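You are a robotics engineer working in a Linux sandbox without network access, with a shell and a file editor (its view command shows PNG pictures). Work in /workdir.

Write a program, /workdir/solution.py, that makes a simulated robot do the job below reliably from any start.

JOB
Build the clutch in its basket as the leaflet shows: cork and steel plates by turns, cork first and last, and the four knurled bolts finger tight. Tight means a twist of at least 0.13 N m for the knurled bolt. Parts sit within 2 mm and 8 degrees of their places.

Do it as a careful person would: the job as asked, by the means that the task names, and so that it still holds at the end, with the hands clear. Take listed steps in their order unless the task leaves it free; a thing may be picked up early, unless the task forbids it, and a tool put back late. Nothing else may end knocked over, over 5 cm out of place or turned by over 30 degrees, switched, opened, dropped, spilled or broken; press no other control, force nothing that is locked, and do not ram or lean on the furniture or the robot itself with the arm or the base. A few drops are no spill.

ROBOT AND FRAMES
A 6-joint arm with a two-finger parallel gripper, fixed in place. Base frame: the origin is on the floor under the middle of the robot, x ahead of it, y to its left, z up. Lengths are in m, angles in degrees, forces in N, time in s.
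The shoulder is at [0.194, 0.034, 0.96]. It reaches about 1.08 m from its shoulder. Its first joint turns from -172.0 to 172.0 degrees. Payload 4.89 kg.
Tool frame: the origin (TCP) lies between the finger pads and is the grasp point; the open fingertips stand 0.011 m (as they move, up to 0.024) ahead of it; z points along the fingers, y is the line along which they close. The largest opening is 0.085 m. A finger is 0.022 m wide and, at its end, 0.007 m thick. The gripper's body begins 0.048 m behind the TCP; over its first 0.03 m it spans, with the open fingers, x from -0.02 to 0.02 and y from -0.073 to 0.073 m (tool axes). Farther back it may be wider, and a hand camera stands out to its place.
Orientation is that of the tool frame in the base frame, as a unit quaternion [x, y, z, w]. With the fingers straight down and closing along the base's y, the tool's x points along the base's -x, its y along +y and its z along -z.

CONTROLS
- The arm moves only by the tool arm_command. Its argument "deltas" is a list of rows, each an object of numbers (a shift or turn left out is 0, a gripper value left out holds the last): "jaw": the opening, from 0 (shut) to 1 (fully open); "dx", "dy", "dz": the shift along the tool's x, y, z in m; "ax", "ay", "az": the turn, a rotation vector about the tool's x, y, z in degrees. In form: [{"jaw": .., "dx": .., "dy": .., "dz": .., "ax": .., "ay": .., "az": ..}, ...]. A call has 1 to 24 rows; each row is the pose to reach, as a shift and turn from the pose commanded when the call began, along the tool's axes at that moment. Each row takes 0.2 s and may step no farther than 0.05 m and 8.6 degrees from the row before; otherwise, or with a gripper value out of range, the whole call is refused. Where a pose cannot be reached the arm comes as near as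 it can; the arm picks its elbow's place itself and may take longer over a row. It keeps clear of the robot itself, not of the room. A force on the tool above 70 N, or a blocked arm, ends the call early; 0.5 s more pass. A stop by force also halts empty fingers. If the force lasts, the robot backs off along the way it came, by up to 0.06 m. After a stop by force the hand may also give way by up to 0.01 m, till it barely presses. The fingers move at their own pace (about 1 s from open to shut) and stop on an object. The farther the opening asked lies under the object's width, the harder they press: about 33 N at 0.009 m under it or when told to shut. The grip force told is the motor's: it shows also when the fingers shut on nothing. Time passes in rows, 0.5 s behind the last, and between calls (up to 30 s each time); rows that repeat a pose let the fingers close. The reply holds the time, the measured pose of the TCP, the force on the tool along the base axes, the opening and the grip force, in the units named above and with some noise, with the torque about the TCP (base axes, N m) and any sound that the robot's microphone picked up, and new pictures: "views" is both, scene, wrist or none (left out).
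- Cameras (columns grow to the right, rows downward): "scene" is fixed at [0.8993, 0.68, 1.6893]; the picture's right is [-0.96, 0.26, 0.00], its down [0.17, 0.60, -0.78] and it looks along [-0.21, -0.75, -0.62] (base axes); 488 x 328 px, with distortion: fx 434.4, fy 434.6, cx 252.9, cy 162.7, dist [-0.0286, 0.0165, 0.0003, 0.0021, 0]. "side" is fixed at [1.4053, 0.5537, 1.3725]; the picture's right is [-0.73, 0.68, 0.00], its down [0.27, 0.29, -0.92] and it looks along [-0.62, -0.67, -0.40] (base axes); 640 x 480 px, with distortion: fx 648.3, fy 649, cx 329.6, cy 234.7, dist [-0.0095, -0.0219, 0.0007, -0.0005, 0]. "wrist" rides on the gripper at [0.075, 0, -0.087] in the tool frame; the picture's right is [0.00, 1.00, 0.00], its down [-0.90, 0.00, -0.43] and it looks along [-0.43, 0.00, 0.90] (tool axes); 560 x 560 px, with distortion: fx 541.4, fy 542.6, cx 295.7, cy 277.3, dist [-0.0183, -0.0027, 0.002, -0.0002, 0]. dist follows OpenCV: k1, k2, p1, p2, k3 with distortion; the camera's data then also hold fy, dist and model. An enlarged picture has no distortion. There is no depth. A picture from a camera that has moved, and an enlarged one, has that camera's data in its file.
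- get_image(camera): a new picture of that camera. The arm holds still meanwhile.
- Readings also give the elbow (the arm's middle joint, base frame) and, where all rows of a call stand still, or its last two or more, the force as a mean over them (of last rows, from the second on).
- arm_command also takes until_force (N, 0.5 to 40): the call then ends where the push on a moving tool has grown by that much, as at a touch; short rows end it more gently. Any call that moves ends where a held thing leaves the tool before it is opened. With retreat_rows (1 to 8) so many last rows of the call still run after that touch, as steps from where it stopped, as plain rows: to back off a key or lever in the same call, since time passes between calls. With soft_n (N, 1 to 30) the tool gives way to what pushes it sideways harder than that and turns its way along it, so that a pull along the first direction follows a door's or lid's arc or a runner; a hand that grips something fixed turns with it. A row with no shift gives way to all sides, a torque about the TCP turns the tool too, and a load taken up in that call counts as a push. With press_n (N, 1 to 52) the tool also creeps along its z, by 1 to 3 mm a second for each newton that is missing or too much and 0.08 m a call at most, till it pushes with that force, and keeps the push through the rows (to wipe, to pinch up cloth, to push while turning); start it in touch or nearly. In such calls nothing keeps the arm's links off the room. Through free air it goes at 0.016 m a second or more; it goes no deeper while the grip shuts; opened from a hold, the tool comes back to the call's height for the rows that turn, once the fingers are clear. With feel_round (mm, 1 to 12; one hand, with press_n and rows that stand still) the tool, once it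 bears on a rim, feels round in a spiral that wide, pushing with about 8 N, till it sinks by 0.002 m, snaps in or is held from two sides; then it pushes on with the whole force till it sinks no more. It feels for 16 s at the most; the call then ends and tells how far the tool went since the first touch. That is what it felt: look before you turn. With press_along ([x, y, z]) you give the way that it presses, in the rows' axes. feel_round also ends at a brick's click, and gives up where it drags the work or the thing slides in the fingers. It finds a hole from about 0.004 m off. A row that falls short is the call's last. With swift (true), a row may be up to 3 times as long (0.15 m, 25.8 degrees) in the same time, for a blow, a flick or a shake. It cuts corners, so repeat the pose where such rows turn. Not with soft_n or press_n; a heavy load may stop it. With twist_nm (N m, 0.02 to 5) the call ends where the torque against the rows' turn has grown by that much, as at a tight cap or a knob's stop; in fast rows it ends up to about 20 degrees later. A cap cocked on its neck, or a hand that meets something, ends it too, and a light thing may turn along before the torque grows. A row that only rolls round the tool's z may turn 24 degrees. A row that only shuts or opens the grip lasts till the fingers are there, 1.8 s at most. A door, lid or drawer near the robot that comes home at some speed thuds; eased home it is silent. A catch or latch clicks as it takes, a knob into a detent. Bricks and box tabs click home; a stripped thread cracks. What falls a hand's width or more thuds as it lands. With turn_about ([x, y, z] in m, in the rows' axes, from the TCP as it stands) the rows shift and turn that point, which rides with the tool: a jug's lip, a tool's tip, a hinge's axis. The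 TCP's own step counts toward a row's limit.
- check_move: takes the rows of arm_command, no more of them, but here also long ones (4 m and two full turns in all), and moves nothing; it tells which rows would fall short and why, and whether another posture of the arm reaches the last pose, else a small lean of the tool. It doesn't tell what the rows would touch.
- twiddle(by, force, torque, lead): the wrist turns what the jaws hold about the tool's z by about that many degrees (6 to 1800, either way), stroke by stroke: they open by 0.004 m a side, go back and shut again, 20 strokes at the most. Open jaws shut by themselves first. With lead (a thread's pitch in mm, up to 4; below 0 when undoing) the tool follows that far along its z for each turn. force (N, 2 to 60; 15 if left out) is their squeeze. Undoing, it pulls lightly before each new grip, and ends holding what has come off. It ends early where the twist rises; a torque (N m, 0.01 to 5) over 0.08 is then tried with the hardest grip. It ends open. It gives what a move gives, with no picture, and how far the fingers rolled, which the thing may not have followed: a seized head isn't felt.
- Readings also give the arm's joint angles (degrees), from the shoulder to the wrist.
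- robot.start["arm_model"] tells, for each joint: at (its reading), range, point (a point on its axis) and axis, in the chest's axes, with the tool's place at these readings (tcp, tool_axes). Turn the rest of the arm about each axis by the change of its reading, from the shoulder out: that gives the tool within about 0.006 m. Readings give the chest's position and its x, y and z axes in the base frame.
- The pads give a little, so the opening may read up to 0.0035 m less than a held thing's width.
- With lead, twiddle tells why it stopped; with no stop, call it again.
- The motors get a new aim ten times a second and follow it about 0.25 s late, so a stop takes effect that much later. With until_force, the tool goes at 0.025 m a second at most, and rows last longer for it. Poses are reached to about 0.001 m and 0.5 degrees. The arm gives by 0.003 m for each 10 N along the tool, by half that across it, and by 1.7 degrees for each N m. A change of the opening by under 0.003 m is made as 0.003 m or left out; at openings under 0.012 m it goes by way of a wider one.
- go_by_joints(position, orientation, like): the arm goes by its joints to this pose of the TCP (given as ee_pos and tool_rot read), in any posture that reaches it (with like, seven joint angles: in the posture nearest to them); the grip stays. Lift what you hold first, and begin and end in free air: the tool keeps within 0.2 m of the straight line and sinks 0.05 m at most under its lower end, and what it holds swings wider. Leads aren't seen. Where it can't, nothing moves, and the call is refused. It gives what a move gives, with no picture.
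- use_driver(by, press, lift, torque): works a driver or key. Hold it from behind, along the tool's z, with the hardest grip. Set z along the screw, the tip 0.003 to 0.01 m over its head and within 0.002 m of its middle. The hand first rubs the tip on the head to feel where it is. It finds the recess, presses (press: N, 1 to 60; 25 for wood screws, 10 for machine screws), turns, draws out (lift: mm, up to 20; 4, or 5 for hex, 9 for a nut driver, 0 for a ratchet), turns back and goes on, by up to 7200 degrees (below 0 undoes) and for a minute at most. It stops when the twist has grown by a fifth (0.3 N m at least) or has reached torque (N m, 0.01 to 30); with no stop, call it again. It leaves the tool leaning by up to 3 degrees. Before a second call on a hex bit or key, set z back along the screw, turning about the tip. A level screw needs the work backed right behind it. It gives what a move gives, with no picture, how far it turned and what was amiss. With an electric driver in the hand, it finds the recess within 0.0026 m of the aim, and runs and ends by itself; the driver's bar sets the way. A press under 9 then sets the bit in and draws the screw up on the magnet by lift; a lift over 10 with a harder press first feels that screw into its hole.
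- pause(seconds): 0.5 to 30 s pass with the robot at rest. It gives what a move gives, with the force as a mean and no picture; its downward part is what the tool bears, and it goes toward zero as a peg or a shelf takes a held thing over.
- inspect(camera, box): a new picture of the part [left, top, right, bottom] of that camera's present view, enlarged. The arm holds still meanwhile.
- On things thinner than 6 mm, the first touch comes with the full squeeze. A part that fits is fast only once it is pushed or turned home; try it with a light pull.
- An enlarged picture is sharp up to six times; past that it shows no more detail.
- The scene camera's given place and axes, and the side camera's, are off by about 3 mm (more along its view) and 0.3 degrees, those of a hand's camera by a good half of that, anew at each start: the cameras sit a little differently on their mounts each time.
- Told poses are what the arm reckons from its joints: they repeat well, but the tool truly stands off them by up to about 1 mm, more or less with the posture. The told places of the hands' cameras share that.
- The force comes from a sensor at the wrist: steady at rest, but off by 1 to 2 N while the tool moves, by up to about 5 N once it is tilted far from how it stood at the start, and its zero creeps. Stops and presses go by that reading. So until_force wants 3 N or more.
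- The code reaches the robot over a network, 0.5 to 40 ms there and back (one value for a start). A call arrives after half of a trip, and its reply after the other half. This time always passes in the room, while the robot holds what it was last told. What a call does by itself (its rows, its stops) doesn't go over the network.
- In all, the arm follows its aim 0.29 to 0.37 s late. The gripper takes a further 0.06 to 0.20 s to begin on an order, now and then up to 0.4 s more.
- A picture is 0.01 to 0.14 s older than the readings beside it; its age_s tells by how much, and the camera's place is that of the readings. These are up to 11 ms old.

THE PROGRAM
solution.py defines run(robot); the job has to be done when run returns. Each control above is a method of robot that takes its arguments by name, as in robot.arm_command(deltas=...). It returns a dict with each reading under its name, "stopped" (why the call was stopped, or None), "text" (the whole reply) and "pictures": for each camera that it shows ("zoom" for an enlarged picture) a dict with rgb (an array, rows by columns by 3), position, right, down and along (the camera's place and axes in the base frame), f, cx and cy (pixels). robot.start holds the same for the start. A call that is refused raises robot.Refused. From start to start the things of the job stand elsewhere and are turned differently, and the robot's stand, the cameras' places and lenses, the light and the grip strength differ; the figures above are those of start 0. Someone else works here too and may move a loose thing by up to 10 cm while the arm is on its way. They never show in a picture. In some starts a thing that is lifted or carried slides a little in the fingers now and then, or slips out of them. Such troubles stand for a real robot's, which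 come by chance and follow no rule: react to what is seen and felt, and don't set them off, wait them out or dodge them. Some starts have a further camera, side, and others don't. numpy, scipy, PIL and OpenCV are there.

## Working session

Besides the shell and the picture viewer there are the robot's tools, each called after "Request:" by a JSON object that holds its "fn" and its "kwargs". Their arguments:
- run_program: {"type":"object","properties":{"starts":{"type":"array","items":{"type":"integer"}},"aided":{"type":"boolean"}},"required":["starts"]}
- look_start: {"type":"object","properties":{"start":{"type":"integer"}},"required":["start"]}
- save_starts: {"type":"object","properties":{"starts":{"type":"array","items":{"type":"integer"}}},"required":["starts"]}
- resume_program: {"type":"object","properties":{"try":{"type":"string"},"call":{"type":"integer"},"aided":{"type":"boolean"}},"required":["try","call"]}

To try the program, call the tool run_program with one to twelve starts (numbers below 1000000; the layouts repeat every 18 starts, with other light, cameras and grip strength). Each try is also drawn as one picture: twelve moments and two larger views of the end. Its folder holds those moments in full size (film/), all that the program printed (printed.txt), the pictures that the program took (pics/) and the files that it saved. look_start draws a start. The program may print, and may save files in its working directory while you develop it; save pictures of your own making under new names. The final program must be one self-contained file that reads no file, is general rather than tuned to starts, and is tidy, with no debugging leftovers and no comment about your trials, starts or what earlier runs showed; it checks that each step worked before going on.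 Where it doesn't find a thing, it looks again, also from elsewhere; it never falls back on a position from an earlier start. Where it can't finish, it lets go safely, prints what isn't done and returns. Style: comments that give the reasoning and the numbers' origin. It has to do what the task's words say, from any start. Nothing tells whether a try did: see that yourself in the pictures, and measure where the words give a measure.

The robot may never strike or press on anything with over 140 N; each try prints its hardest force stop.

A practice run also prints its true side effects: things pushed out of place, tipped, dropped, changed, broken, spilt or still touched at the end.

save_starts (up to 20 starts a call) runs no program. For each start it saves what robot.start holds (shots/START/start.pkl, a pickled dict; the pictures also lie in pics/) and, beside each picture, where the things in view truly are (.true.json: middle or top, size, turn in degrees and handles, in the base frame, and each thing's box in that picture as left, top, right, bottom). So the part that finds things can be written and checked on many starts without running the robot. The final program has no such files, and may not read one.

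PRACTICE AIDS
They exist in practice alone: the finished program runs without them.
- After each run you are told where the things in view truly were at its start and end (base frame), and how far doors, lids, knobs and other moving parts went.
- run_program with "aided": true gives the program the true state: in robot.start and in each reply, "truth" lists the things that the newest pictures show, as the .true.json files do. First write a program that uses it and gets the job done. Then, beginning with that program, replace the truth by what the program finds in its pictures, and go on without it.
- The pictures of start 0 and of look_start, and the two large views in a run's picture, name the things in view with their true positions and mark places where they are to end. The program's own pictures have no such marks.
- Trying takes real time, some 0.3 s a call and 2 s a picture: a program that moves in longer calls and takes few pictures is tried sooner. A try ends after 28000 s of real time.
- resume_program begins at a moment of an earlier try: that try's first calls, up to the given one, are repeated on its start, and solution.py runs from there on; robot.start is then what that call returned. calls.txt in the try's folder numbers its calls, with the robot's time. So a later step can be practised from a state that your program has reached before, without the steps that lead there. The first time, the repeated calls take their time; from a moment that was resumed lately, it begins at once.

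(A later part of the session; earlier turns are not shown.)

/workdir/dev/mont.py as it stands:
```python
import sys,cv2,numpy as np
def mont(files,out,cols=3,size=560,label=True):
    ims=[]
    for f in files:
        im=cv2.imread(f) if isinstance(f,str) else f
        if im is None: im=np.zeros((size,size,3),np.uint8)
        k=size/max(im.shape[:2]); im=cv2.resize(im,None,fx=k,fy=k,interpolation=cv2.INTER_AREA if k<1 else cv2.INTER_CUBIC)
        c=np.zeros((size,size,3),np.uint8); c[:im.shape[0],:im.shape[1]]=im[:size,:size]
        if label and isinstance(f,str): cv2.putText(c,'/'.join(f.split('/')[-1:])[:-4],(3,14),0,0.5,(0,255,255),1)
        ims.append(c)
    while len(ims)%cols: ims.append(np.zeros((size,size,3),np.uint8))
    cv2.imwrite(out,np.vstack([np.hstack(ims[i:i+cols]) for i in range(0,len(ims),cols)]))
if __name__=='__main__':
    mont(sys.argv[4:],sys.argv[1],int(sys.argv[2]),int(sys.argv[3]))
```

```bash
cd /workdir && cat src/c_vision.py
```

```text
# --------------------------------------------------------------------------------------------
# Pictures, and fitting shapes to them
# --------------------------------------------------------------------------------------------

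class View:
    """A picture without distortion, with its camera. Only hand pictures have an opening."""

    def __init__(self, picture, mount=Pose(), opening=None, cast=None):
        self.f, self.centre = picture["f"], np.array([picture["cx"], picture["cy"]])
        self.rgb = picture["rgb"]
        self.matrix = np.array([[self.f, 0, self.centre[0]], [0, self.f, self.centre[1]], [0, 0, 1]])
        if "dist" in picture:
            given = self.matrix * [[1, 1, 1], [1, picture["fy"] / self.f, 1], [1, 1, 1]]
            maps = cv2.initUndistortRectifyMap(given, np.array(picture["dist"]), None, self.matrix,
                                               self.rgb.shape[1::-1], cv2.CV_32FC1)
            self.rgb = cv2.remap(self.rgb, *maps, cv2.INTER_CUBIC, borderMode=cv2.BORDER_REPLICATE)
        axes = np.array([picture["right"], picture["down"], picture["along"]]).T
        self.told = Pose(1000 * np.array(picture["position"]), Rotation.from_matrix(axes).as_matrix())
        self.camera = self.told @ mount
        self.tool = self.told @ CAMERA.inverse()
        self.opening, self.cast = opening, cast

    def project(self, points):
        c = self.camera.local(points)
        return self.centre + self.f * c[..., :2] / c[..., 2:]

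    def on_plane(self, pixel, z):
        ray = self.camera.R @ np.append((pixel - self.centre) / self.f, 1)
        return self.camera.p + ray * (z - self.camera.p[2]) / ray[2]

    def scale(self, point):
        """Pixels to the millimetre at a point."""
        return self.f / self.camera.local(point)[2]

    def frames(self, pixels, margin=3):
        return ((pixels > margin) & (pixels < np.array(self.rgb.shape[1::-1]) - margin)).all(-1)

    def behind_fingers(self, points, margin=0.5):
        hidden = np.zeros(points.shape[:-1], bool)
        if self.opening is not None:
            eye = self.tool.local(self.camera.p)
            ray = self.tool.local(points) - eye + 1e-6
            for low, high in finger_boxes(self.opening):
                a, b = (low - margin - eye) / ray, (high + margin - eye) / ray
                enter = np.minimum(a, b).max(-1)
                hidden |= (enter < np.maximum(a, b).min(-1)) & (enter < 1)
        return hidden

    @functools.lru_cache(maxsize=10)
    def smooth(self, blur):
        return cv2.GaussianBlur(self.rgb.astype(np.float32), (0, 0), blur)

    @functools.lru_cache(maxsize=4)
    def grain(self, blur):
        """The direction of the edges (as cosine and sine of twice their normal's angle), with a
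        length of 1 at a clear edge and 0 where there is none, spread out by a blur."""
        gx, gy = (cv2.Sobel(self.smooth(max(0.8, blur / 2)), cv2.CV_32F, *d) for d in ((1, 0), (0, 1)))
        xx, yy, xy = (gx * gx).sum(2), (gy * gy).sum(2), (gx * gy).sum(2)
        faint = (36 / max(1, blur / 2)) ** 2
        return cv2.GaussianBlur(np.dstack([xx - yy, 2 * xy]) / (xx + yy + faint)[..., None], (0, 0), blur)

    def tints(self):
        """Red against green, blue against green, and brightness, as logarithms."""
        r, g, b = np.moveaxis(np.log(self.smooth(0.8) + 4), 2, 0)
        return np.dstack([r - g, b - g, g])

    def own_cast(self):
        """The light's and camera's colour cast, from the green bench, whose tints are -0.2 and
        -0.25 where steel shows grey. A warm or cold cast hardly changes their sum."""
        tints = self.tints().reshape(-1, 3)
        red, blue, light = tints.T
        green = (red + blue < -0.32) & (abs(red - blue) < 0.6) & (light > 3.6)
        return np.median(tints[green], 0) + [0.2, 0.25, 0] if green.mean() > 0.02 else np.array([0, 0, 4.7])

    def labels(self):
        """The material at each pixel. The limits lie midway between the materials' tints."""
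        cast = self.own_cast() if self.cast is None else self.cast
        red, blue, light = np.moveaxis(self.tints() - cast, 2, 0)
        labels = np.select(
            [(red > 0.36) & (blue > -0.45 * red),
             (light < -0.75) & (blue > -0.3) & (red > -0.16) | (light < -1.15) & (blue > -0.4),
             (red < -0.1) & (blue < -0.13) & (blue > -0.5),
             (abs(red - 0.01) < 0.11) & (blue > -0.13),
             blue < -1.15,
             (red > 0.05) & (blue < np.maximum(0.3 * light - 0.62, -0.7)),
             (red > 0.17) & (blue > -1.3 * red),
             (red > 0.12) & (blue < -0.24)],
            [RED, BLACK, GREEN, GREY, YELLOW, BRASS, BROWN, WOOD], MIXED).astype(np.uint8)
        for box in [] if self.opening is None else finger_boxes(self.opening):
            corners = self.tool(list(itertools.product(*(box + [[-1.5], [1.5]]).T)))
            # What lies beside or behind the lens is out of the picture anyway.
            corners += np.outer(np.clip(10 - self.camera.local(corners)[:, 2], 0, None), self.camera.axis)
            cv2.fillConvexPoly(labels, cv2.convexHull(self.project(corners).astype(np.int32)), UNSEEN)
        return labels

    def silhouette(self, thing, margin=0.0):
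        points = thing.skin
        pixels = self.project(points[self.camera.local(points)[:, 2] > 20])
        mask = np.zeros(self.rgb.shape[:2], np.uint8)
        u, v = pixels[self.frames(pixels, 0)].astype(int).T
        mask[v, u] = 1
        scale = self.f / max(self.camera.local(points)[:, 2].min(), 80)
        size = 2 * round((0.6 * thing.shape.mesh + margin) * scale) + 1
        return cv2.dilate(mask, cv2.getStructuringElement(cv2.MORPH_ELLIPSE, (size, size))) > 0


def sample(image, pixels):
    pixels = pixels.astype(np.float32)
    return cv2.remap(image, pixels[..., 0], pixels[..., 1], cv2.INTER_LINEAR,
                     borderMode=cv2.BORDER_REPLICATE)


def visible_edges(view, shape, pose, others=(), creases=True, most=900):
    """The shape's edge samples that the camera sees, and which of them are outlines.
    `others` are things that may stand in the way."""
    point, _, n, m = shape.edges.transpose(1, 0, 2)
    sight = unit(pose.local(view.camera.p) - point)
    front_n, front_m = (n * sight).sum(1) > 0, (m * sight).sum(1) > 0
    outline = front_n != front_m
    keep = outline | (creases & front_n & front_m & ((n * m).sum(1) < 0.85))
    keep = np.flatnonzero(keep)[:most]  # the samples are stored in random order
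    edges, outline, sight = shape.edges[keep], outline[keep], sight[keep]

    world = pose(edges[:, 0])
    keep = view.frames(view.project(world)) & ~view.behind_fingers(world)
    start = edges[:, 0] + 1.5 * shape.cell * unit(edges[:, 2] + edges[:, 3])
    rays = start[:, None] + np.geomspace(1, 90, 48)[:, None] * sight[:, None]
    keep &= ~shape.holds(rays).any(1)
    for other in others:
        if level_distance(other.pose.p, pose.p) < other.shape.radius + shape.radius + 30:
            keep[keep] = ~other.shape.holds((other.pose.inverse() @ pose)(rays[keep, 4:])).any(1)
    return edges[keep], outline[keep]


def picture_normals(view, pose, edges):
    """The pixels of edge samples, and the directions across the edges there."""
    pixel = view.project(pose(edges[:, 0]))
    along = unit(view.project(pose(edges[:, 0] + 0.1 * edges[:, 1])) - pixel)
    return pixel, along[:, ::-1] * [1, -1]


def find_edges(view, pixel, normal, reach):
    """Looks across each model edge, `reach` pixels either way, for a picture edge that runs
    the same way. Gives its offset, and a weight from 0 (none) to 1 (clear)."""
    steps = np.linspace(-1, 1, 17) * max(reach, 2.5)
    blur = 0.8 * 1.5 ** max(0, round(np.log(reach / 4) / np.log(1.5)))
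    line, image = pixel[:, None] + steps[:, None] * normal[:, None], view.smooth(blur)
    # Scaled so that a step edge gives about its height in grey levels at any blur.
    across, aslant = (
        1.25 * np.hypot(blur, 1.2) * np.linalg.norm(sample(image, line + d) - sample(image, line - d), axis=2)
        for d in (normal[:, None], normal[:, None, ::-1] * [1, -1]))
    left, mid, right = across[:, :-2], across[:, 1:-1], across[:, 2:]
    # Contrast counts only up to a point, so a near edge wins over a stronger one farther off.
    clear = np.clip(mid - 1.5 * aslant[:, 1:-1], 0, None)
    clear = clear ** 2 / (clear ** 2 + 15 ** 2) * (mid >= left) * (mid >= right)
    best = np.argmax(clear * mid ** 0.25 * np.exp(-(steps[1:-1] / steps[-1]) ** 2), axis=1)
    left, mid, right, clear = (v[np.arange(len(best)), best] for v in (left, mid, right, clear))
    between = np.clip(0.5 * (left - right) / np.minimum(left - 2 * mid + right, -1e-6), -1, 1)
    return steps[best + 1] + between * (steps[1] - steps[0]), clear


def edge_terms(view, shape, pose, reach, others):
    """Per edge sample: the point, how a shift of it changes its misfit, the misfit (mm across
    the line of sight) and the weight."""
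    edges, outline = visible_edges(view, shape, pose, others, creases=reach < 2.5)
    if not len(edges):
        return np.zeros((0, 3)), np.zeros((0, 3)), np.zeros(0), np.zeros(0)
    pixel, normal = picture_normals(view, pose, edges)
    scale = view.scale(pose(shape.middle))
    offset, clear = find_edges(view, pixel, normal, reach * scale)
    # A picture edge belongs to the nearest model edge that runs the same way, as with the
    # upper and lower edge of a thin plate.
    found = pixel + offset[:, None] * normal
    rival = cKDTree(pixel).query(found, np.minimum(np.arange(1, 5), len(pixel)))[1]
    apart = abs(((found[:, None] - pixel[rival]) * normal[rival]).sum(2))
    parallel = abs((normal[rival] * normal[:, None]).sum(2)) > 0.95
    clear = clear * ~(parallel & (apart < abs(offset[:, None]) - 0.25 * scale)).any(1)
    points = pose(edges[:, 0])
    slope = np.stack([((view.project(points + 0.01 * e) - pixel) * normal).sum(1)
                      for e in (X, Y, Z)], 1) / (0.01 * scale)
    misfit = offset / scale
    weight = clear * np.where(outline, 1, 0.7) / (1 + (misfit / max(0.4 * reach, 0.4 / scale)) ** 2)
    return points, slope, misfit, weight


EDGE_NOISE = 0.6  # mm; neighbouring samples err alike, so each counts for less than its scatter


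def refine(views, shape, pose, play, others=(), reaches=(3, 2, 1.2, 0.7, 0.5)):
    """Moves a pose till the shape's edges lie on those of the pictures. `play` tells how far
    it may be off: level, in height, in tilt and in yaw."""
    level, height, tilt, yaw = play
    stiffness = np.diag(1 / np.array([level, level, height, tilt, tilt, yaw]) ** 2)
    moved = np.zeros(6)
    for reach in np.repeat(reaches, 2):
        middle = pose(shape.middle)
        terms = [edge_terms(view, shape, pose, reach, others) for view in views]
        points, slope, misfit, weight = map(np.concatenate, zip(*terms))
        J = np.hstack([slope, np.radians(np.cross(points - middle, slope))])
        Jw = J.T * weight / EDGE_NOISE ** 2
        step = np.linalg.solve(Jw @ J + stiffness, Jw @ misfit - stiffness @ moved)
        if not shape.period:
            step[3:] -= pose.axis * (step[3:] @ pose.axis)
        moved += step
        pose = pose.turned(turn(step[3:]), middle) + step[:3]
    return pose


def support(views, shape, pose, others=(), within=0.5):
    """The share of the shape's visible outline that has a picture edge on it."""
    found = [np.zeros(5)]  # so that a few samples alone prove nothing
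    for view in views:
        edges, _ = visible_edges(view, shape, pose, others, creases=False)
        if len(edges):
            near = max(within * view.scale(pose(shape.middle)), 1.0)
            offset, clear = find_edges(view, *picture_normals(view, pose, edges), 1.5 * near)
            found.append(clear * (abs(offset) < near))
    return float(np.concatenate(found).mean())


def colour_share(views, shape, pose, others=()):
    """The share of the shape's visible surface that has its colour."""
    points = pose(shape.skin[:400])
    hits = [np.zeros(3)]
    for view in views:
        rays = points[:, None] + np.arange(3, 60, 1.5)[:, None] * unit(view.camera.p - points)[:, None]
        pixels = view.project(points)
        seen = view.frames(pixels)
        for other in others:
            if level_distance(other.pose.p, pose.p) < other.shape.radius + shape.radius + 30:
                seen &= ~other.shape.holds(other.pose.local(rays)).any(1)
        labels = view.labels[tuple(np.rint(pixels[seen]).astype(int).T[::-1])]
        hits.append(np.isin(labels[labels != UNSEEN], shape.colours))
    return float(np.concatenate(hits).mean())


def best_guesses(views, shape, guesses, shifts, blur, others=(), count=4):
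    """Tries each guessed pose at each shift, by edges and colour; gives the best few."""
    scores = np.zeros((len(guesses), len(shifts)))
    skin = shape.skin[:40]
    for view in views:
        centre = guesses[0](shape.middle)
        grain = view.grain(round(max(blur * view.scale(centre), 0.8), 1))
        paint = cv2.blur(np.isin(view.labels, shape.colours).astype(np.float32), (3, 3))
        for score, pose in zip(scores, guesses):
            edges = visible_edges(view, shape, pose, others, most=160)[0][:70]
            if len(edges) > 10:
                centre = pose(shape.middle)
                moved = (view.project(centre + shifts) - view.project(centre))[:, None]
                pixel, normal = picture_normals(view, pose, edges)
                double = np.stack([normal[:, 0] ** 2 - normal[:, 1] ** 2, 2 * normal.prod(1)], 1)
                score += sample(grain, pixel + moved).reshape(len(shifts), -1) @ double.ravel() / len(edges)
                score += 0.5 * sample(paint, view.project(pose(skin)) + moved).mean(1)
    return [guesses[i] + shifts[scores[i].argmax()] for i in np.argsort(-scores.max(1))[:count]]


def calibrate(views, pose):
    """Fits the camera's place on its mount together with the basket's pose, from views of the
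    basket with the tool turned and leaning in different ways."""
    # The task gives the mount's error as about 1.5 mm and 0.15 degrees.
    stiffness = np.diag(1 / np.array([20, 20, 20, 0.05, 0.05, 3, 2, 2, 2, 0.2, 0.2, 0.2]) ** 2)
    moved, mount = np.zeros(12), Pose()
    for reach in np.repeat((4, 3, 2, 1.2, 0.7, 0.5), 2):
        H, g = stiffness.copy(), -stiffness @ moved
        for view in views:
            points, slope, misfit, weight = edge_terms(view, BASKET, pose, reach, ())
            eye = view.camera
            J = np.hstack([slope, np.radians(np.cross(points - pose.p, slope)), -slope @ eye.R,
                           -np.radians(np.cross(points - eye.p, slope)) @ eye.R])
            Jw = J.T * weight / EDGE_NOISE ** 2
            H, g = H + Jw @ J, g + Jw @ misfit
        step = np.linalg.solve(H, g)
        moved += step
        pose = pose.turned(turn(step[3:6]), pose.p) + step[:3]
        mount = mount @ Pose(step[6:9], turn(step[9:]))
        for view in views:
            view.camera = view.told @ mount
    return upright(pose.p, pose.yaw), mount
```

```bash
cd /workdir && cat src/d_bench.py && cat dev/load.py dev/t_find.py dev/survey_run.py
```

```text
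# --------------------------------------------------------------------------------------------
# Finding the things on the bench
# --------------------------------------------------------------------------------------------

LARGE = (PRESSURE_PLATE, HUB, CORK, STEEL, WASHER)  # what may lie on top comes first
SMALL = (SPRING, BOLT, BUTTON)
LIKELY = 0.3  # right poses have a likeness of 0.45 to 0.95, empty places of under 0.2


def tilts(*angles, step):
    """Turns that lay the upright axis over by these angles, toward all sides."""
    return [turn(heading(a), angle) for angle in angles
            for a in np.linspace(0, 360, max(1, round(360 * np.sin(np.radians(angle)) / step)), False)]


def lattice(level, step, heights=(0,)):
    across = np.arange(-level, level + step / 2, step)
    return np.array(list(itertools.product(across, across, heights)), float)


def likeness(views, shape, pose, others):
    """How well a pose explains the pictures, from 0 to 1: by edges, less where the colour is
    wrong. Half a part in its own colour is enough, as bright metal mirrors what is round it."""
    colour = colour_share(views, shape, pose, others)
    return support(views, shape, pose, others) * min(1, 0.2 + 1.6 * colour)


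def resting(shape, R, point):
    """The pose, so turned, whose middle is over a point and whose lowest part is level with it."""
    points = (shape.skin - shape.middle) @ R.T
    return Pose(point - R @ shape.middle - Z * points[:, 2].min(), R)


def identify(views, shape, spot, others):
    """How a part lies that shows over a spot of the bench's top: its pose and likeness."""
    def best(poses):
        # Nothing lies under the bench's top.
        scores = [likeness(views, shape, pose, others)
                  * (1 if pose(shape.skin)[:, 2].min() > spot[2] - 3 else 0.5) for pose in poses]
        return poses[np.argmax(scores)], max(scores)

    def settled(pose):
        pose = refine(views, shape, pose, (4, 5, 6, 0.1), others, (4, 2.6))
        if shape.period:
            turned = [pose @ upright(0 * Z, a) for a in np.arange(0, shape.period, 3)]
            pose, = best_guesses(views, shape, turned, lattice(1, 1), 1.0, others, 1)
        return refine(views, shape, pose, (3, 4, 4, 4), others, (2, 1.2, 0.7))

    if shape in SMALL:
        lying = tilts(0, 22, 48, 70, 90, step=21) + ([] if shape is SPRING else tilts(112, 180, step=30))
        guesses = best_guesses(views, shape, [resting(shape, R, spot) for R in lying],
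                               lattice(7.5, 1.5, range(0, 23, 2)), 0.9, others, 6)
        return best([refine(views, shape, pose, (3, 3, 12, 12), others, (2, 1.2, 0.7)) for pose in guesses])
    poses = []
    for lying in (tilts(0, step=1), tilts(8, 17, step=8)):
        guesses = [resting(shape, R, spot + Z * lift) for R in lying for lift in (0, BOARD_TOP, RAIL_TOP)]
        guesses = best_guesses(views, shape, guesses, lattice(10, 2, (0, 3)), 1.6, others, len(poses) + 1)
        poses += [settled(pose) for pose in guesses]
        pose, like = best(poses)
        if like > 0.55:
            break
    return pose, like


# How a part shows from above: its colours, the heights at which it may show, the ring that it
# fills and the ring that it leaves free.
MARKS = {PRESSURE_PLATE: ([BRASS, YELLOW], (6, 20), (0, 50), (56, 62)),
         HUB: ([GREY], (6,), (0, 50), (56, 62)),
         CORK: ([BROWN], (6, 20), (43, 52), (30, 38)),
         STEEL: ([GREY], (6, 20), (43, 51), (28, 35)),
         WASHER: ([BRASS, YELLOW], (6, 20), (11, 17), (20, 24)),
         SPRING: ([YELLOW], (12, 20), (0, 8), (18, 23)),
         BOLT: ([BLACK], (12, 20, 32), (0, 8), (20, 25)),
         BUTTON: ([GREY], (12, 20, 32), (0, 6), (16, 21))}


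class Plan:
    """A piece of the bench from above, put together from the labels of several pictures.
    Rows run along the x axis of `frame`, whose origin is the piece's middle."""
    CELL = 2.0

    def __init__(self, views, frame, depth, width):
        self.views, self.frame = views, frame
        self.size = np.int32([depth / self.CELL, width / self.CELL])
        self.labels = [view.labels.copy() for view in views]

    def place(self, cell, height=0.0):
        return self.frame([*self.CELL * (cell - self.size / 2), height])

    def cells(self, points):
        return np.int32(np.rint(self.frame.local(points)[:, :2] / self.CELL + self.size / 2))

    def hide(self, thing, margin=1.0):
        for view, labels in zip(self.views, self.labels):
            labels[view.silhouette(thing, margin)] = UNSEEN

    def share(self, colours, height):
        """Per cell, the share of the pictures that show one of the colours at that height."""
        hits = seen = np.zeros(self.size, np.uint8)
        table = np.uint8(np.isin(np.arange(256), colours))
        for view, labels in zip(self.views, self.labels):
            origin, row, column = (view.camera.local(self.place(np.array(cell), height))
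                                   for cell in ((0, 0), (1, 0), (0, 1)))
            warped = cv2.warpPerspective(
                labels, view.matrix @ np.array([column - origin, row - origin, origin]).T,
                self.size[::-1], flags=cv2.INTER_NEAREST | cv2.WARP_INVERSE_MAP)
            hits, seen = hits + cv2.LUT(warped, table), seen + (warped != UNSEEN)
        return np.float32(hits) / np.maximum(seen, 1)

    def ring(self, share, inner, outer):
        """The mean of a map over a ring round each cell."""
        n = int(outer / self.CELL) + 1
        radius = self.CELL * np.hypot(*np.mgrid[-n:n + 1, -n:n + 1])
        kernel = np.float32((radius >= inner) & (radius <= outer))
        return cv2.filter2D(share, -1, kernel / kernel.sum(), borderType=cv2.BORDER_CONSTANT)

    def spots(self, shape, allowed=1):
        """The spots of the bench's top over which the shape's mark shows, the clearest first."""
        colours, heights, filled, free = MARKS[shape]
        shares = [self.share(colours, height) for height in heights]
        score = allowed * np.max([self.ring(s, *filled) - 0.7 * self.ring(s, *free) for s in shares], 0)
        while score.max() > 0.22:
            cell = np.array(np.unravel_index(score.argmax(), score.shape))
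            yield self.place(cell), score.max()
            cv2.circle(score, cell[::-1], int(max(filled[1], 18) / self.CELL), 0, -1)

    def views_of(self, point, radius, count=3):
        """The pictures that show most of what is round a point, the nearest first."""
        round_it = point + [r * heading(a) for r in (radius, radius / 2) for a in range(0, 360, 30)]

        def shown(view):
            pixels = view.project(round_it)
            u, v = np.int32(pixels[view.frames(pixels)]).T
            return (view.labels[v, u] != UNSEEN).sum() / len(round_it)
        views = sorted(self.views, key=lambda v: np.linalg.norm(v.camera.p - point) / 3000 - shown(v))
        return views[:1] + [view for view in views[1:count] if shown(view) > 0.3]


def bench_top(plan):
    """The cells that belong to the bench: all that its green encloses."""
    parts, _ = ndimage.label(cv2.blur(plan.share([GREEN], 0), (7, 7)) > 0.9)
    green = np.argwhere(parts == np.bincount(parts.ravel(), minlength=2)[1:].argmax() + 1)
    top = cv2.fillConvexPoly(np.zeros(plan.size, np.uint8), cv2.convexHull(np.int32(green[:, ::-1])), 1)
    return cv2.dilate(top, np.ones((9, 9)))


def find_leaflet(plan, top):
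    """The leaflet's stand, as a list of one or none: the largest patch of paper that hides the
    bench, whose straight edge toward the robot is its foot."""
    patch = (cv2.blur(plan.share([GREY, RED, BLACK, BRASS, BROWN, MIXED], 0), (5, 5)) > 0.7) * top
    parts, count = ndimage.label(cv2.morphologyEx(patch, cv2.MORPH_OPEN, np.ones((9, 9))))
    areas = plan.CELL ** 2 * np.bincount(parts.ravel(), minlength=2)[1:]
    if areas.max() < 2 * np.pi * HUB.radius ** 2:
        return []
    points = plan.CELL * (np.argwhere(parts == areas.argmax() + 1) - plan.size / 2)

    def front(yaw):
        ahead = points @ heading(yaw)[:2]
        return points[ahead > np.percentile(ahead, 99.8) - 6]
    yaw = max(np.arange(-50, 50, 0.5), key=lambda a: len(front(a)))
    ahead, along = (front(yaw) @ turn(Z, yaw)[:2, :2]).T
    foot = upright(0 * Z, yaw) @ Pose([ahead.max() + 3, (along.min() + along.max()) / 2, 0])
    return [Thing(LEAFLET, plan.frame @ foot)]


def find_boards(plan, others):
    """The wooden boards: of each size the rectangle that holds most wood, with green round it."""
    wood, green = (cv2.resize(plan.share([colour], BOARD_TOP), None, fx=0.5, fy=0.5,
                              interpolation=cv2.INTER_AREA) for colour in (WOOD, GREEN))
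    cell, boards, yaws = 2 * plan.CELL, [], np.arange(0, 180, 4)
    for shapes, count in (([RACK], 2), ([PEG_BOARD, BOLT_BOARD, WASHER_BOARD], 3)):
        n = int(shapes[0].radius / cell) + 5
        cells = cell * np.dstack([*np.mgrid[-n:n + 1, -n:n + 1], np.zeros((2 * n + 1,) * 2)])
        scores = []
        for yaw in yaws:
            beyond = (abs(cells @ turn(Z, yaw)) - shapes[0].skin.max(0))[..., :2].max(2)
            inside, rim = (np.float32(m / m.sum()) for m in (beyond < 0, (beyond > 0) & (beyond < 9)))
            scores.append(cv2.filter2D(wood - 2 * green, -1, inside) + cv2.filter2D(green - wood, -1, rim) / 2)
        scores = np.array(scores)
        for _ in range(count):
            if scores.max() < 0.4:
                break
            yaw, *at = np.unravel_index(scores.argmax(), scores.shape)
            pose = upright(plan.place(2 * np.array(at) + 0.5), plan.frame.yaw + yaws[yaw])
            views, fits = plan.views_of(pose.p, shapes[0].radius, 4), []
            for shape in shapes:
                guesses = [pose @ upright(0 * Z, half + a) for half in range(0, shape.period, 180) for a in (-2, 0, 2)]
                guess, = best_guesses(views, shape, guesses, lattice(20, 2), 2, others, 1)
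                fits.append(Thing(shape, refine(views, shape, guess, (4, 0.1, 0.01, 2), others, (2.4, 1.5))))
            boards.append(max(fits, key=lambda t: support(views, t.shape, t.pose, others)))
            taken = cv2.convexHull(plan.cells(boards[-1].skin)[:, ::-1] // 2)
            taken = cv2.dilate(cv2.fillConvexPoly(np.zeros(wood.shape, np.uint8), taken, 1), np.ones((3, 3))) > 0
            wood[taken] = scores[:, taken] = 0
    return boards


def find_parts(plan, shape, count, others, allowed=1):
    """Up to so many parts of a shape. They are hidden in the plan, so that their colours don't
    mislead the search for the next shape."""
    found = []
    for spot, _ in itertools.islice(plan.spots(shape, allowed), count + 2):
        pose, like = identify(plan.views_of(spot, shape.radius + 8), shape, spot, others + found)
        thing = Thing(shape, pose)
        print("  ", shape.name, spot.round(), round(_, 2), thing.centre.round(), round(like, 2)) if DEBUG else 0
        if like > LIKELY and all(np.linalg.norm(thing.centre - t.centre) > 10 for t in found):
            found.append(thing)
            plan.hide(thing)
            if len(found) == count:
                break
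    return found


def find_things(views, basket, known, wanted):
    """Surveys the bench: gives its furniture (leaflet and boards) and the loose parts. From so
    far up the small ones are only placed roughly, and a few of them may be false."""
    plan = Plan(views, basket @ Pose(-70 * X), 760, 1560)
    top = bench_top(plan)
    for thing in known:
        plan.hide(thing)
    furniture = find_leaflet(plan, top)
    for thing in furniture:
        plan.hide(thing, 6)
    furniture += find_boards(plan, known)
    loose = []
    for shape in LARGE:
        if wanted[shape]:
            loose += find_parts(plan, shape, wanted[shape], known + loose, top)
    for shape in SMALL:
        for spot, _ in itertools.islice(plan.spots(shape, top), wanted[shape] and wanted[shape] + 2):
            print("  ", shape.name, spot.round(), round(_, 2)) if DEBUG else 0
            loose.append(Thing(shape, Pose(spot)))
    return furniture, loose
import sys,pickle,glob,numpy as np,cv2
sys.path.insert(0,'/workdir/dev')
from mont import mont
src=''.join(open(f).read() for f in sorted(glob.glob('/workdir/src/[a-y]_*.py')))
exec(compile(src,'src','exec'),globals())
def undump(d,mount=Pose()):
    v=View(dict(rgb=d['rgb'],f=d['f'],cx=d['c'][0],cy=d['c'][1],position=d['p']/1000,right=d['R'][:,0],down=d['R'][:,1],along=d['R'][:,2]),mount,d['opening'])
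    return v
def bgr(v): return np.clip(v.rgb if hasattr(v,'rgb') else v,0,255).astype(np.uint8)[...,::-1].copy()
import json
def truth(i):
    out={}
    for f in glob.glob(f'/workdir/shots/{i%18}/pics/*.true.json'):
        for t in json.load(open(f))['things']:
            t['p']=1000*np.array(t['centre'])
            out[(t['name'],tuple(t['centre']))]=t
    return list(out.values())
def survey(i):
    f=sorted(glob.glob(f'/workdir/runs/01[012]_start{i}/survey.pkl'))[-1]
    d=pickle.load(open(f,'rb')); m=Pose(*d['mount'])
    return dict(first=undump(d['first'],m),cal=[undump(v,m) for v in d['cal']],survey=[undump(v,m) for v in d['survey']],basket=Pose(*d['basket']),mount=m)
def overlay(view,items,k=2,colour=(255,0,255),creases=True):
    im=cv2.resize(bgr(view),None,fx=k,fy=k,interpolation=cv2.INTER_CUBIC)
    for it in items:
        e,_=visible_edges(view,it[0],it[1],it[2] if len(it)>2 else (),creases)
        if len(e):
            for p in view.project(it[1](e[:,0])):
                cv2.circle(im,tuple(int(round(c*16)) for c in (p+0.5)*k-0.5),16,colour,-1,cv2.LINE_AA,4)
    return im
M13=Pose([-1.12,0.44,-1.53],turn([-0.15,0.11,0.14]))
def close13(name):
    out=[]
    for f in sorted(glob.glob(f'/workdir/runs/005_start13/{name}[012]z.pkl')):
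        p=pickle.load(open(f,'rb'))['pic']; out.append(View(p,M13,85.0))
    return out
exec(open('/workdir/dev/load.py').read())
import time
DEBUG='-v' in sys.argv
NAMES={'thrust washer':WASHER,'clutch hub':HUB,'pressure plate':PRESSURE_PLATE,'cork plate':CORK,'steel plate':STEEL,'thrust button':BUTTON,'clutch spring':SPRING,'knurled bolt':BOLT}
wanted={WASHER:1,HUB:1,PRESSURE_PLATE:1,CORK:4,STEEL:3,BUTTON:1,SPRING:4,BOLT:4}
def recal(i):
    import os
    d=survey(i); f=f'/tmp/cal{i}.pkl'
    if not os.path.exists(f):
        b,m=calibrate(d['cal'],d['basket']); b2,m2=b,m
        for v in d['cal']: v.camera=v.told
        b,m=calibrate(d['cal'],b); pickle.dump((b.p,b.R,m.p,m.R),open(f,'wb'))
    bp,bR,mp,mR=pickle.load(open(f,'rb')); d['basket']=Pose(bp,bR); d['mount']=Pose(mp,mR)
    cast=np.median([v.own_cast() for v in d['survey']],0)
    for v in d['cal']+d['survey']+[d['first']]: v.camera=v.told@d['mount']; v.cast=cast
    return d
def draw(d,things,k=1.2):
    b=d['basket']; xs=np.arange(-330,260,1/k); ys=np.arange(-650,650,1/k)
    P=b(np.stack([*np.meshgrid(xs,ys,indexing='ij'),np.full((len(xs),len(ys)),12)],-1))
    out=np.zeros(P.shape,np.float32); best=np.full(P.shape[:2],1e9)
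    for v in d['survey']+[d['first']]:
        px=v.project(P); ok=v.frames(px)&(sample(v.labels,px)>0)
        c=np.where(ok,np.linalg.norm(P-v.camera.p,axis=2),2e9); m=c<best
        out[m]=sample(v.rgb,px)[m]; best[m]=c[m]
    im=bgr(out)
    for t in things:
        for p in b.local(t.pose(t.shape.edges[(t.shape.edges[:,2]*t.shape.edges[:,3]).sum(1)<.5,0])): cv2.circle(im,(int((p[1]+650)*k),int((p[0]+330)*k)),0,(255,0,255) if t.shape in wanted else (255,0,0),-1)
    return im
if __name__=='__main__':
  ims=[]
  for i in [int(a) for a in sys.argv[1:] if a[0]!='-']:
    d=recal(i); t0=time.time(); b=d['basket']
    fur,loose=find_things(d['survey']+[d['first']],b,[Thing(BASKET,b)],wanted)
    s=''
    for t in truth(i):
        sh=NAMES[t['name']]; c=[x for x in loose if x.shape is sh]
        if not c: s+=f' MISSING {sh.name};'; continue
        x=min(c,key=lambda x:np.linalg.norm(x.centre-t['p'])); e=np.linalg.norm(x.centre-t['p']); tl=angle_between(x.pose.axis,Z)
        if sh in SMALL: e=level_distance(x.centre,t['p'])/3; tl=t['tilt']
        if e>3 or abs(tl-t['tilt'])>4: s+=f" {sh.name} {(x.centre-t['p']).round(1)} tilt {tl:.0f}/{t['tilt']};"
    print(i,'%.1fs'%(time.time()-t0),len(fur),[sum(x.shape is sh for x in loose) for sh in wanted],s,flush=True)
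    if '-p' in sys.argv: ims.append(draw(d,fur+loose))
  if ims: cv2.imwrite('pics/m1.png',np.vstack(ims))


def log_chroma(rgb):
    s = np.log(cv2.GaussianBlur(rgb.astype(np.float32), (0, 0), 0.8).clip(0) + 4)
    return s[..., 0] - s[..., 1], s[..., 2] - s[..., 1], s[..., 1]


def red_share(rgb):
    u, w, l = log_chroma(rgb)
    m = (-(u + w) / 2 > 0.15) & (abs(u - w) < 0.55) & (l > 3.6)
    u, w = u - np.median(u[m]) - 0.21, w - np.median(w[m]) - 0.25
    return ((u > 0.36) & (w > -0.45 * u) & (l > 2.8)).astype(np.uint8)


def run(robot):
    import pickle, time
    arm = Arm(robot)
    scene = View(robot.start["pictures"]["scene"])
    red = red_share(scene.rgb).astype(np.float32)
    dens = cv2.GaussianBlur(red, (0, 0), 12)
    v, u = np.unravel_index(np.argmax(dens), dens.shape)
    guess = scene.on_plane(np.array([u, v]), 747)
    side = bearing(arm.kinematics.base - guess)

    def overhead(target, distance=460):
        for lean in (25, 15, 5, -5, -15, -25):
            tool = view_pose(target, distance / np.cos(np.radians(25 - lean)), bearing(arm.kinematics.base - target), lean)
            if arm.kinematics.allows(tool): return tool
    arm.move(overhead(guess, 400))
    view = arm.look(); first = view
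    mask = cv2.morphologyEx(red_share(view.rgb), cv2.MORPH_OPEN, np.ones((3, 3)))
    pts = np.array([view.on_plane(p, 747.5) for p in np.argwhere(mask)[::5, ::-1]])
    pts = pts[np.linalg.norm(pts - guess, axis=1) < 170]
    (x, y), (w, h), yaw = cv2.minAreaRect(pts[:, :2].astype(np.float32))
    basket = upright([x, y, 740], yaw + 90 * round(wrap(side - yaw) / 90))
    basket = refine([view], BASKET, basket, (5, 10, 0.1, 3))
    views = []
    for s, lean in [(0, 25), (-100, 25), (-100, 0), (0, -15), (0, 0), (100, 0), (100, 25)]:
        arm.move(view_pose(basket([0, 0, 40]), 210, basket.yaw + s, lean)); views.append(arm.look(basket([0, 0, 40]), 95))
    t = time.time(); basket, arm.mount = calibrate(views, basket)
    print('cal', basket.p, basket.yaw, arm.mount.p, turn_vector(arm.mount.R), [round(support([v], BASKET, basket), 2) for v in views], time.time() - t)
    out = []
    arm.move(overhead(basket([60, 0, 0])))
    for x, y in [(60, 190), (60, 500), (-130, 500), (-130, 190), (-130, -190), (-130, -500), (60, -500), (60, -190)]:
        ok = arm.move(overhead(basket([x, y, 0]))); out.append(arm.look())
        if not ok: print('short', x, y)
    dump = lambda v: dict(rgb=v.rgb, f=v.f, c=v.centre, p=v.told.p, R=v.told.R, opening=v.opening)
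    pickle.dump(dict(first=dump(first), cal=[dump(v) for v in views], survey=[dump(v) for v in out], basket=(basket.p, basket.R), mount=(arm.mount.p, arm.mount.R)), open('survey.pkl', 'wb'))
```

```bash
cd /workdir && (python3 dev/t_find.py 0 1 2 3 4 5 6 7 8 > /tmp/o1.txt 2>&1 & python3 dev/t_find.py 9 10 11 12 13 14 15 16 17 > /tmp/o2.txt 2>&1; wait); cat /tmp/o1.txt /tmp/o2.txt; python3 dev/t_find.py 17 5 -p
```

```text
0 5.2s 6 [1, 1, 1, 4, 3, 3, 4, 6]  thrust washer [ 1.   1.7 -2.3] tilt 4/0; pressure plate [ 0.9  2.  -2.3] tilt 0/0; steel plate [ 0.9  2.6 -2.2] tilt 1/0; cork plate [ 1.2  2.3 -2. ] tilt 0/0; steel plate [ 1.3  2.6 -0.7] tilt 1/0; cork plate [ 1.   2.5 -2.2] tilt 1/0; cork plate [ 1.2  2.2 -2.6] tilt 0/0; bolt [8.2 7.8 3.7] tilt 90/90;
1 6.0s 6 [1, 1, 1, 4, 3, 3, 5, 6]  thrust washer [-0.2  0.1  0.1] tilt 4/0; bolt [-29.8 -53.6   2.7] tilt 97/97;
2 5.8s 6 [1, 1, 1, 4, 3, 3, 5, 6]  thrust washer [ 0.6  0.3 -3.1] tilt 5/0; pressure plate [-0.4  0.3 -4.3] tilt 15/11;
3 5.6s 6 [1, 1, 1, 4, 3, 3, 4, 6]  thrust washer [ 0.1 -0.8 -0.4] tilt 4/0; pressure plate [ 0.2 -1.3 -7.3] tilt 14/0;
4 5.0s 6 [1, 1, 1, 4, 3, 3, 4, 6]  steel plate [ 1.2 -1.4 -2.6] tilt 2/0;
5 6.4s 6 [1, 1, 1, 4, 3, 3, 4, 6]  steel plate [ 0.3 -0.3 -4.1] tilt 6/0;
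6 4.9s 6 [1, 1, 1, 4, 3, 3, 4, 6]  thrust washer [-0.2 -0.1  0. ] tilt 6/0;
7 7.4s 6 [1, 1, 1, 4, 3, 3, 4, 6]  thrust washer [ 0.1 -1.8 -0.9] tilt 5/0; bolt [ 102.1 -139.     5.3] tilt 90/90;
8 5.4s 6 [1, 1, 1, 4, 3, 3, 4, 6]  thrust washer [ 0.4  0.5 -1.1] tilt 9/0; bolt [106.5 -65.1   4.7] tilt 90/90;
9 5.0s 6 [1, 1, 1, 4, 3, 3, 4, 6] 
10 5.5s 6 [1, 1, 1, 4, 3, 3, 5, 4]  bolt [8.2 3.9 4.6] tilt 90/90;
11 5.1s 6 [1, 1, 1, 4, 3, 3, 4, 6]  thrust button [-3.085e+02  2.877e+02 -3.000e-01] tilt 0/0; bolt [  64.7 -124.3    4.7] tilt 90/90;
12 8.3s 6 [1, 0, 1, 4, 3, 3, 5, 6]  MISSING hub;
13 6.2s 6 [1, 1, 1, 4, 3, 3, 4, 6]  thrust washer [ 0.1  0.4 -0.5] tilt 9/0;
14 4.9s 6 [1, 1, 1, 4, 3, 3, 4, 6]  steel plate [ 1.5 -1.6 -2.4] tilt 1/0; cork plate [ 1.4 -1.2 -2.4] tilt 1/0; bolt [272.7 284.1   4.1] tilt 90/90;
15 6.5s 6 [1, 1, 1, 4, 3, 3, 4, 6]  steel plate [-0.6 -0.4 -2.9] tilt 2/0; bolt [11.5  3.2  4.2] tilt 90/90;
16 5.7s 6 [1, 1, 1, 4, 3, 3, 4, 6] 
17 5.3s 6 [1, 1, 1, 4, 3, 3, 4, 6] 
17 5.3s 6 [1, 1, 1, 4, 3, 3, 4, 6] 
5 5.7s 6 [1, 1, 1, 4, 3, 3, 4, 6]  steel plate [ 0.3 -0.3 -4.1] tilt 6/0;
```

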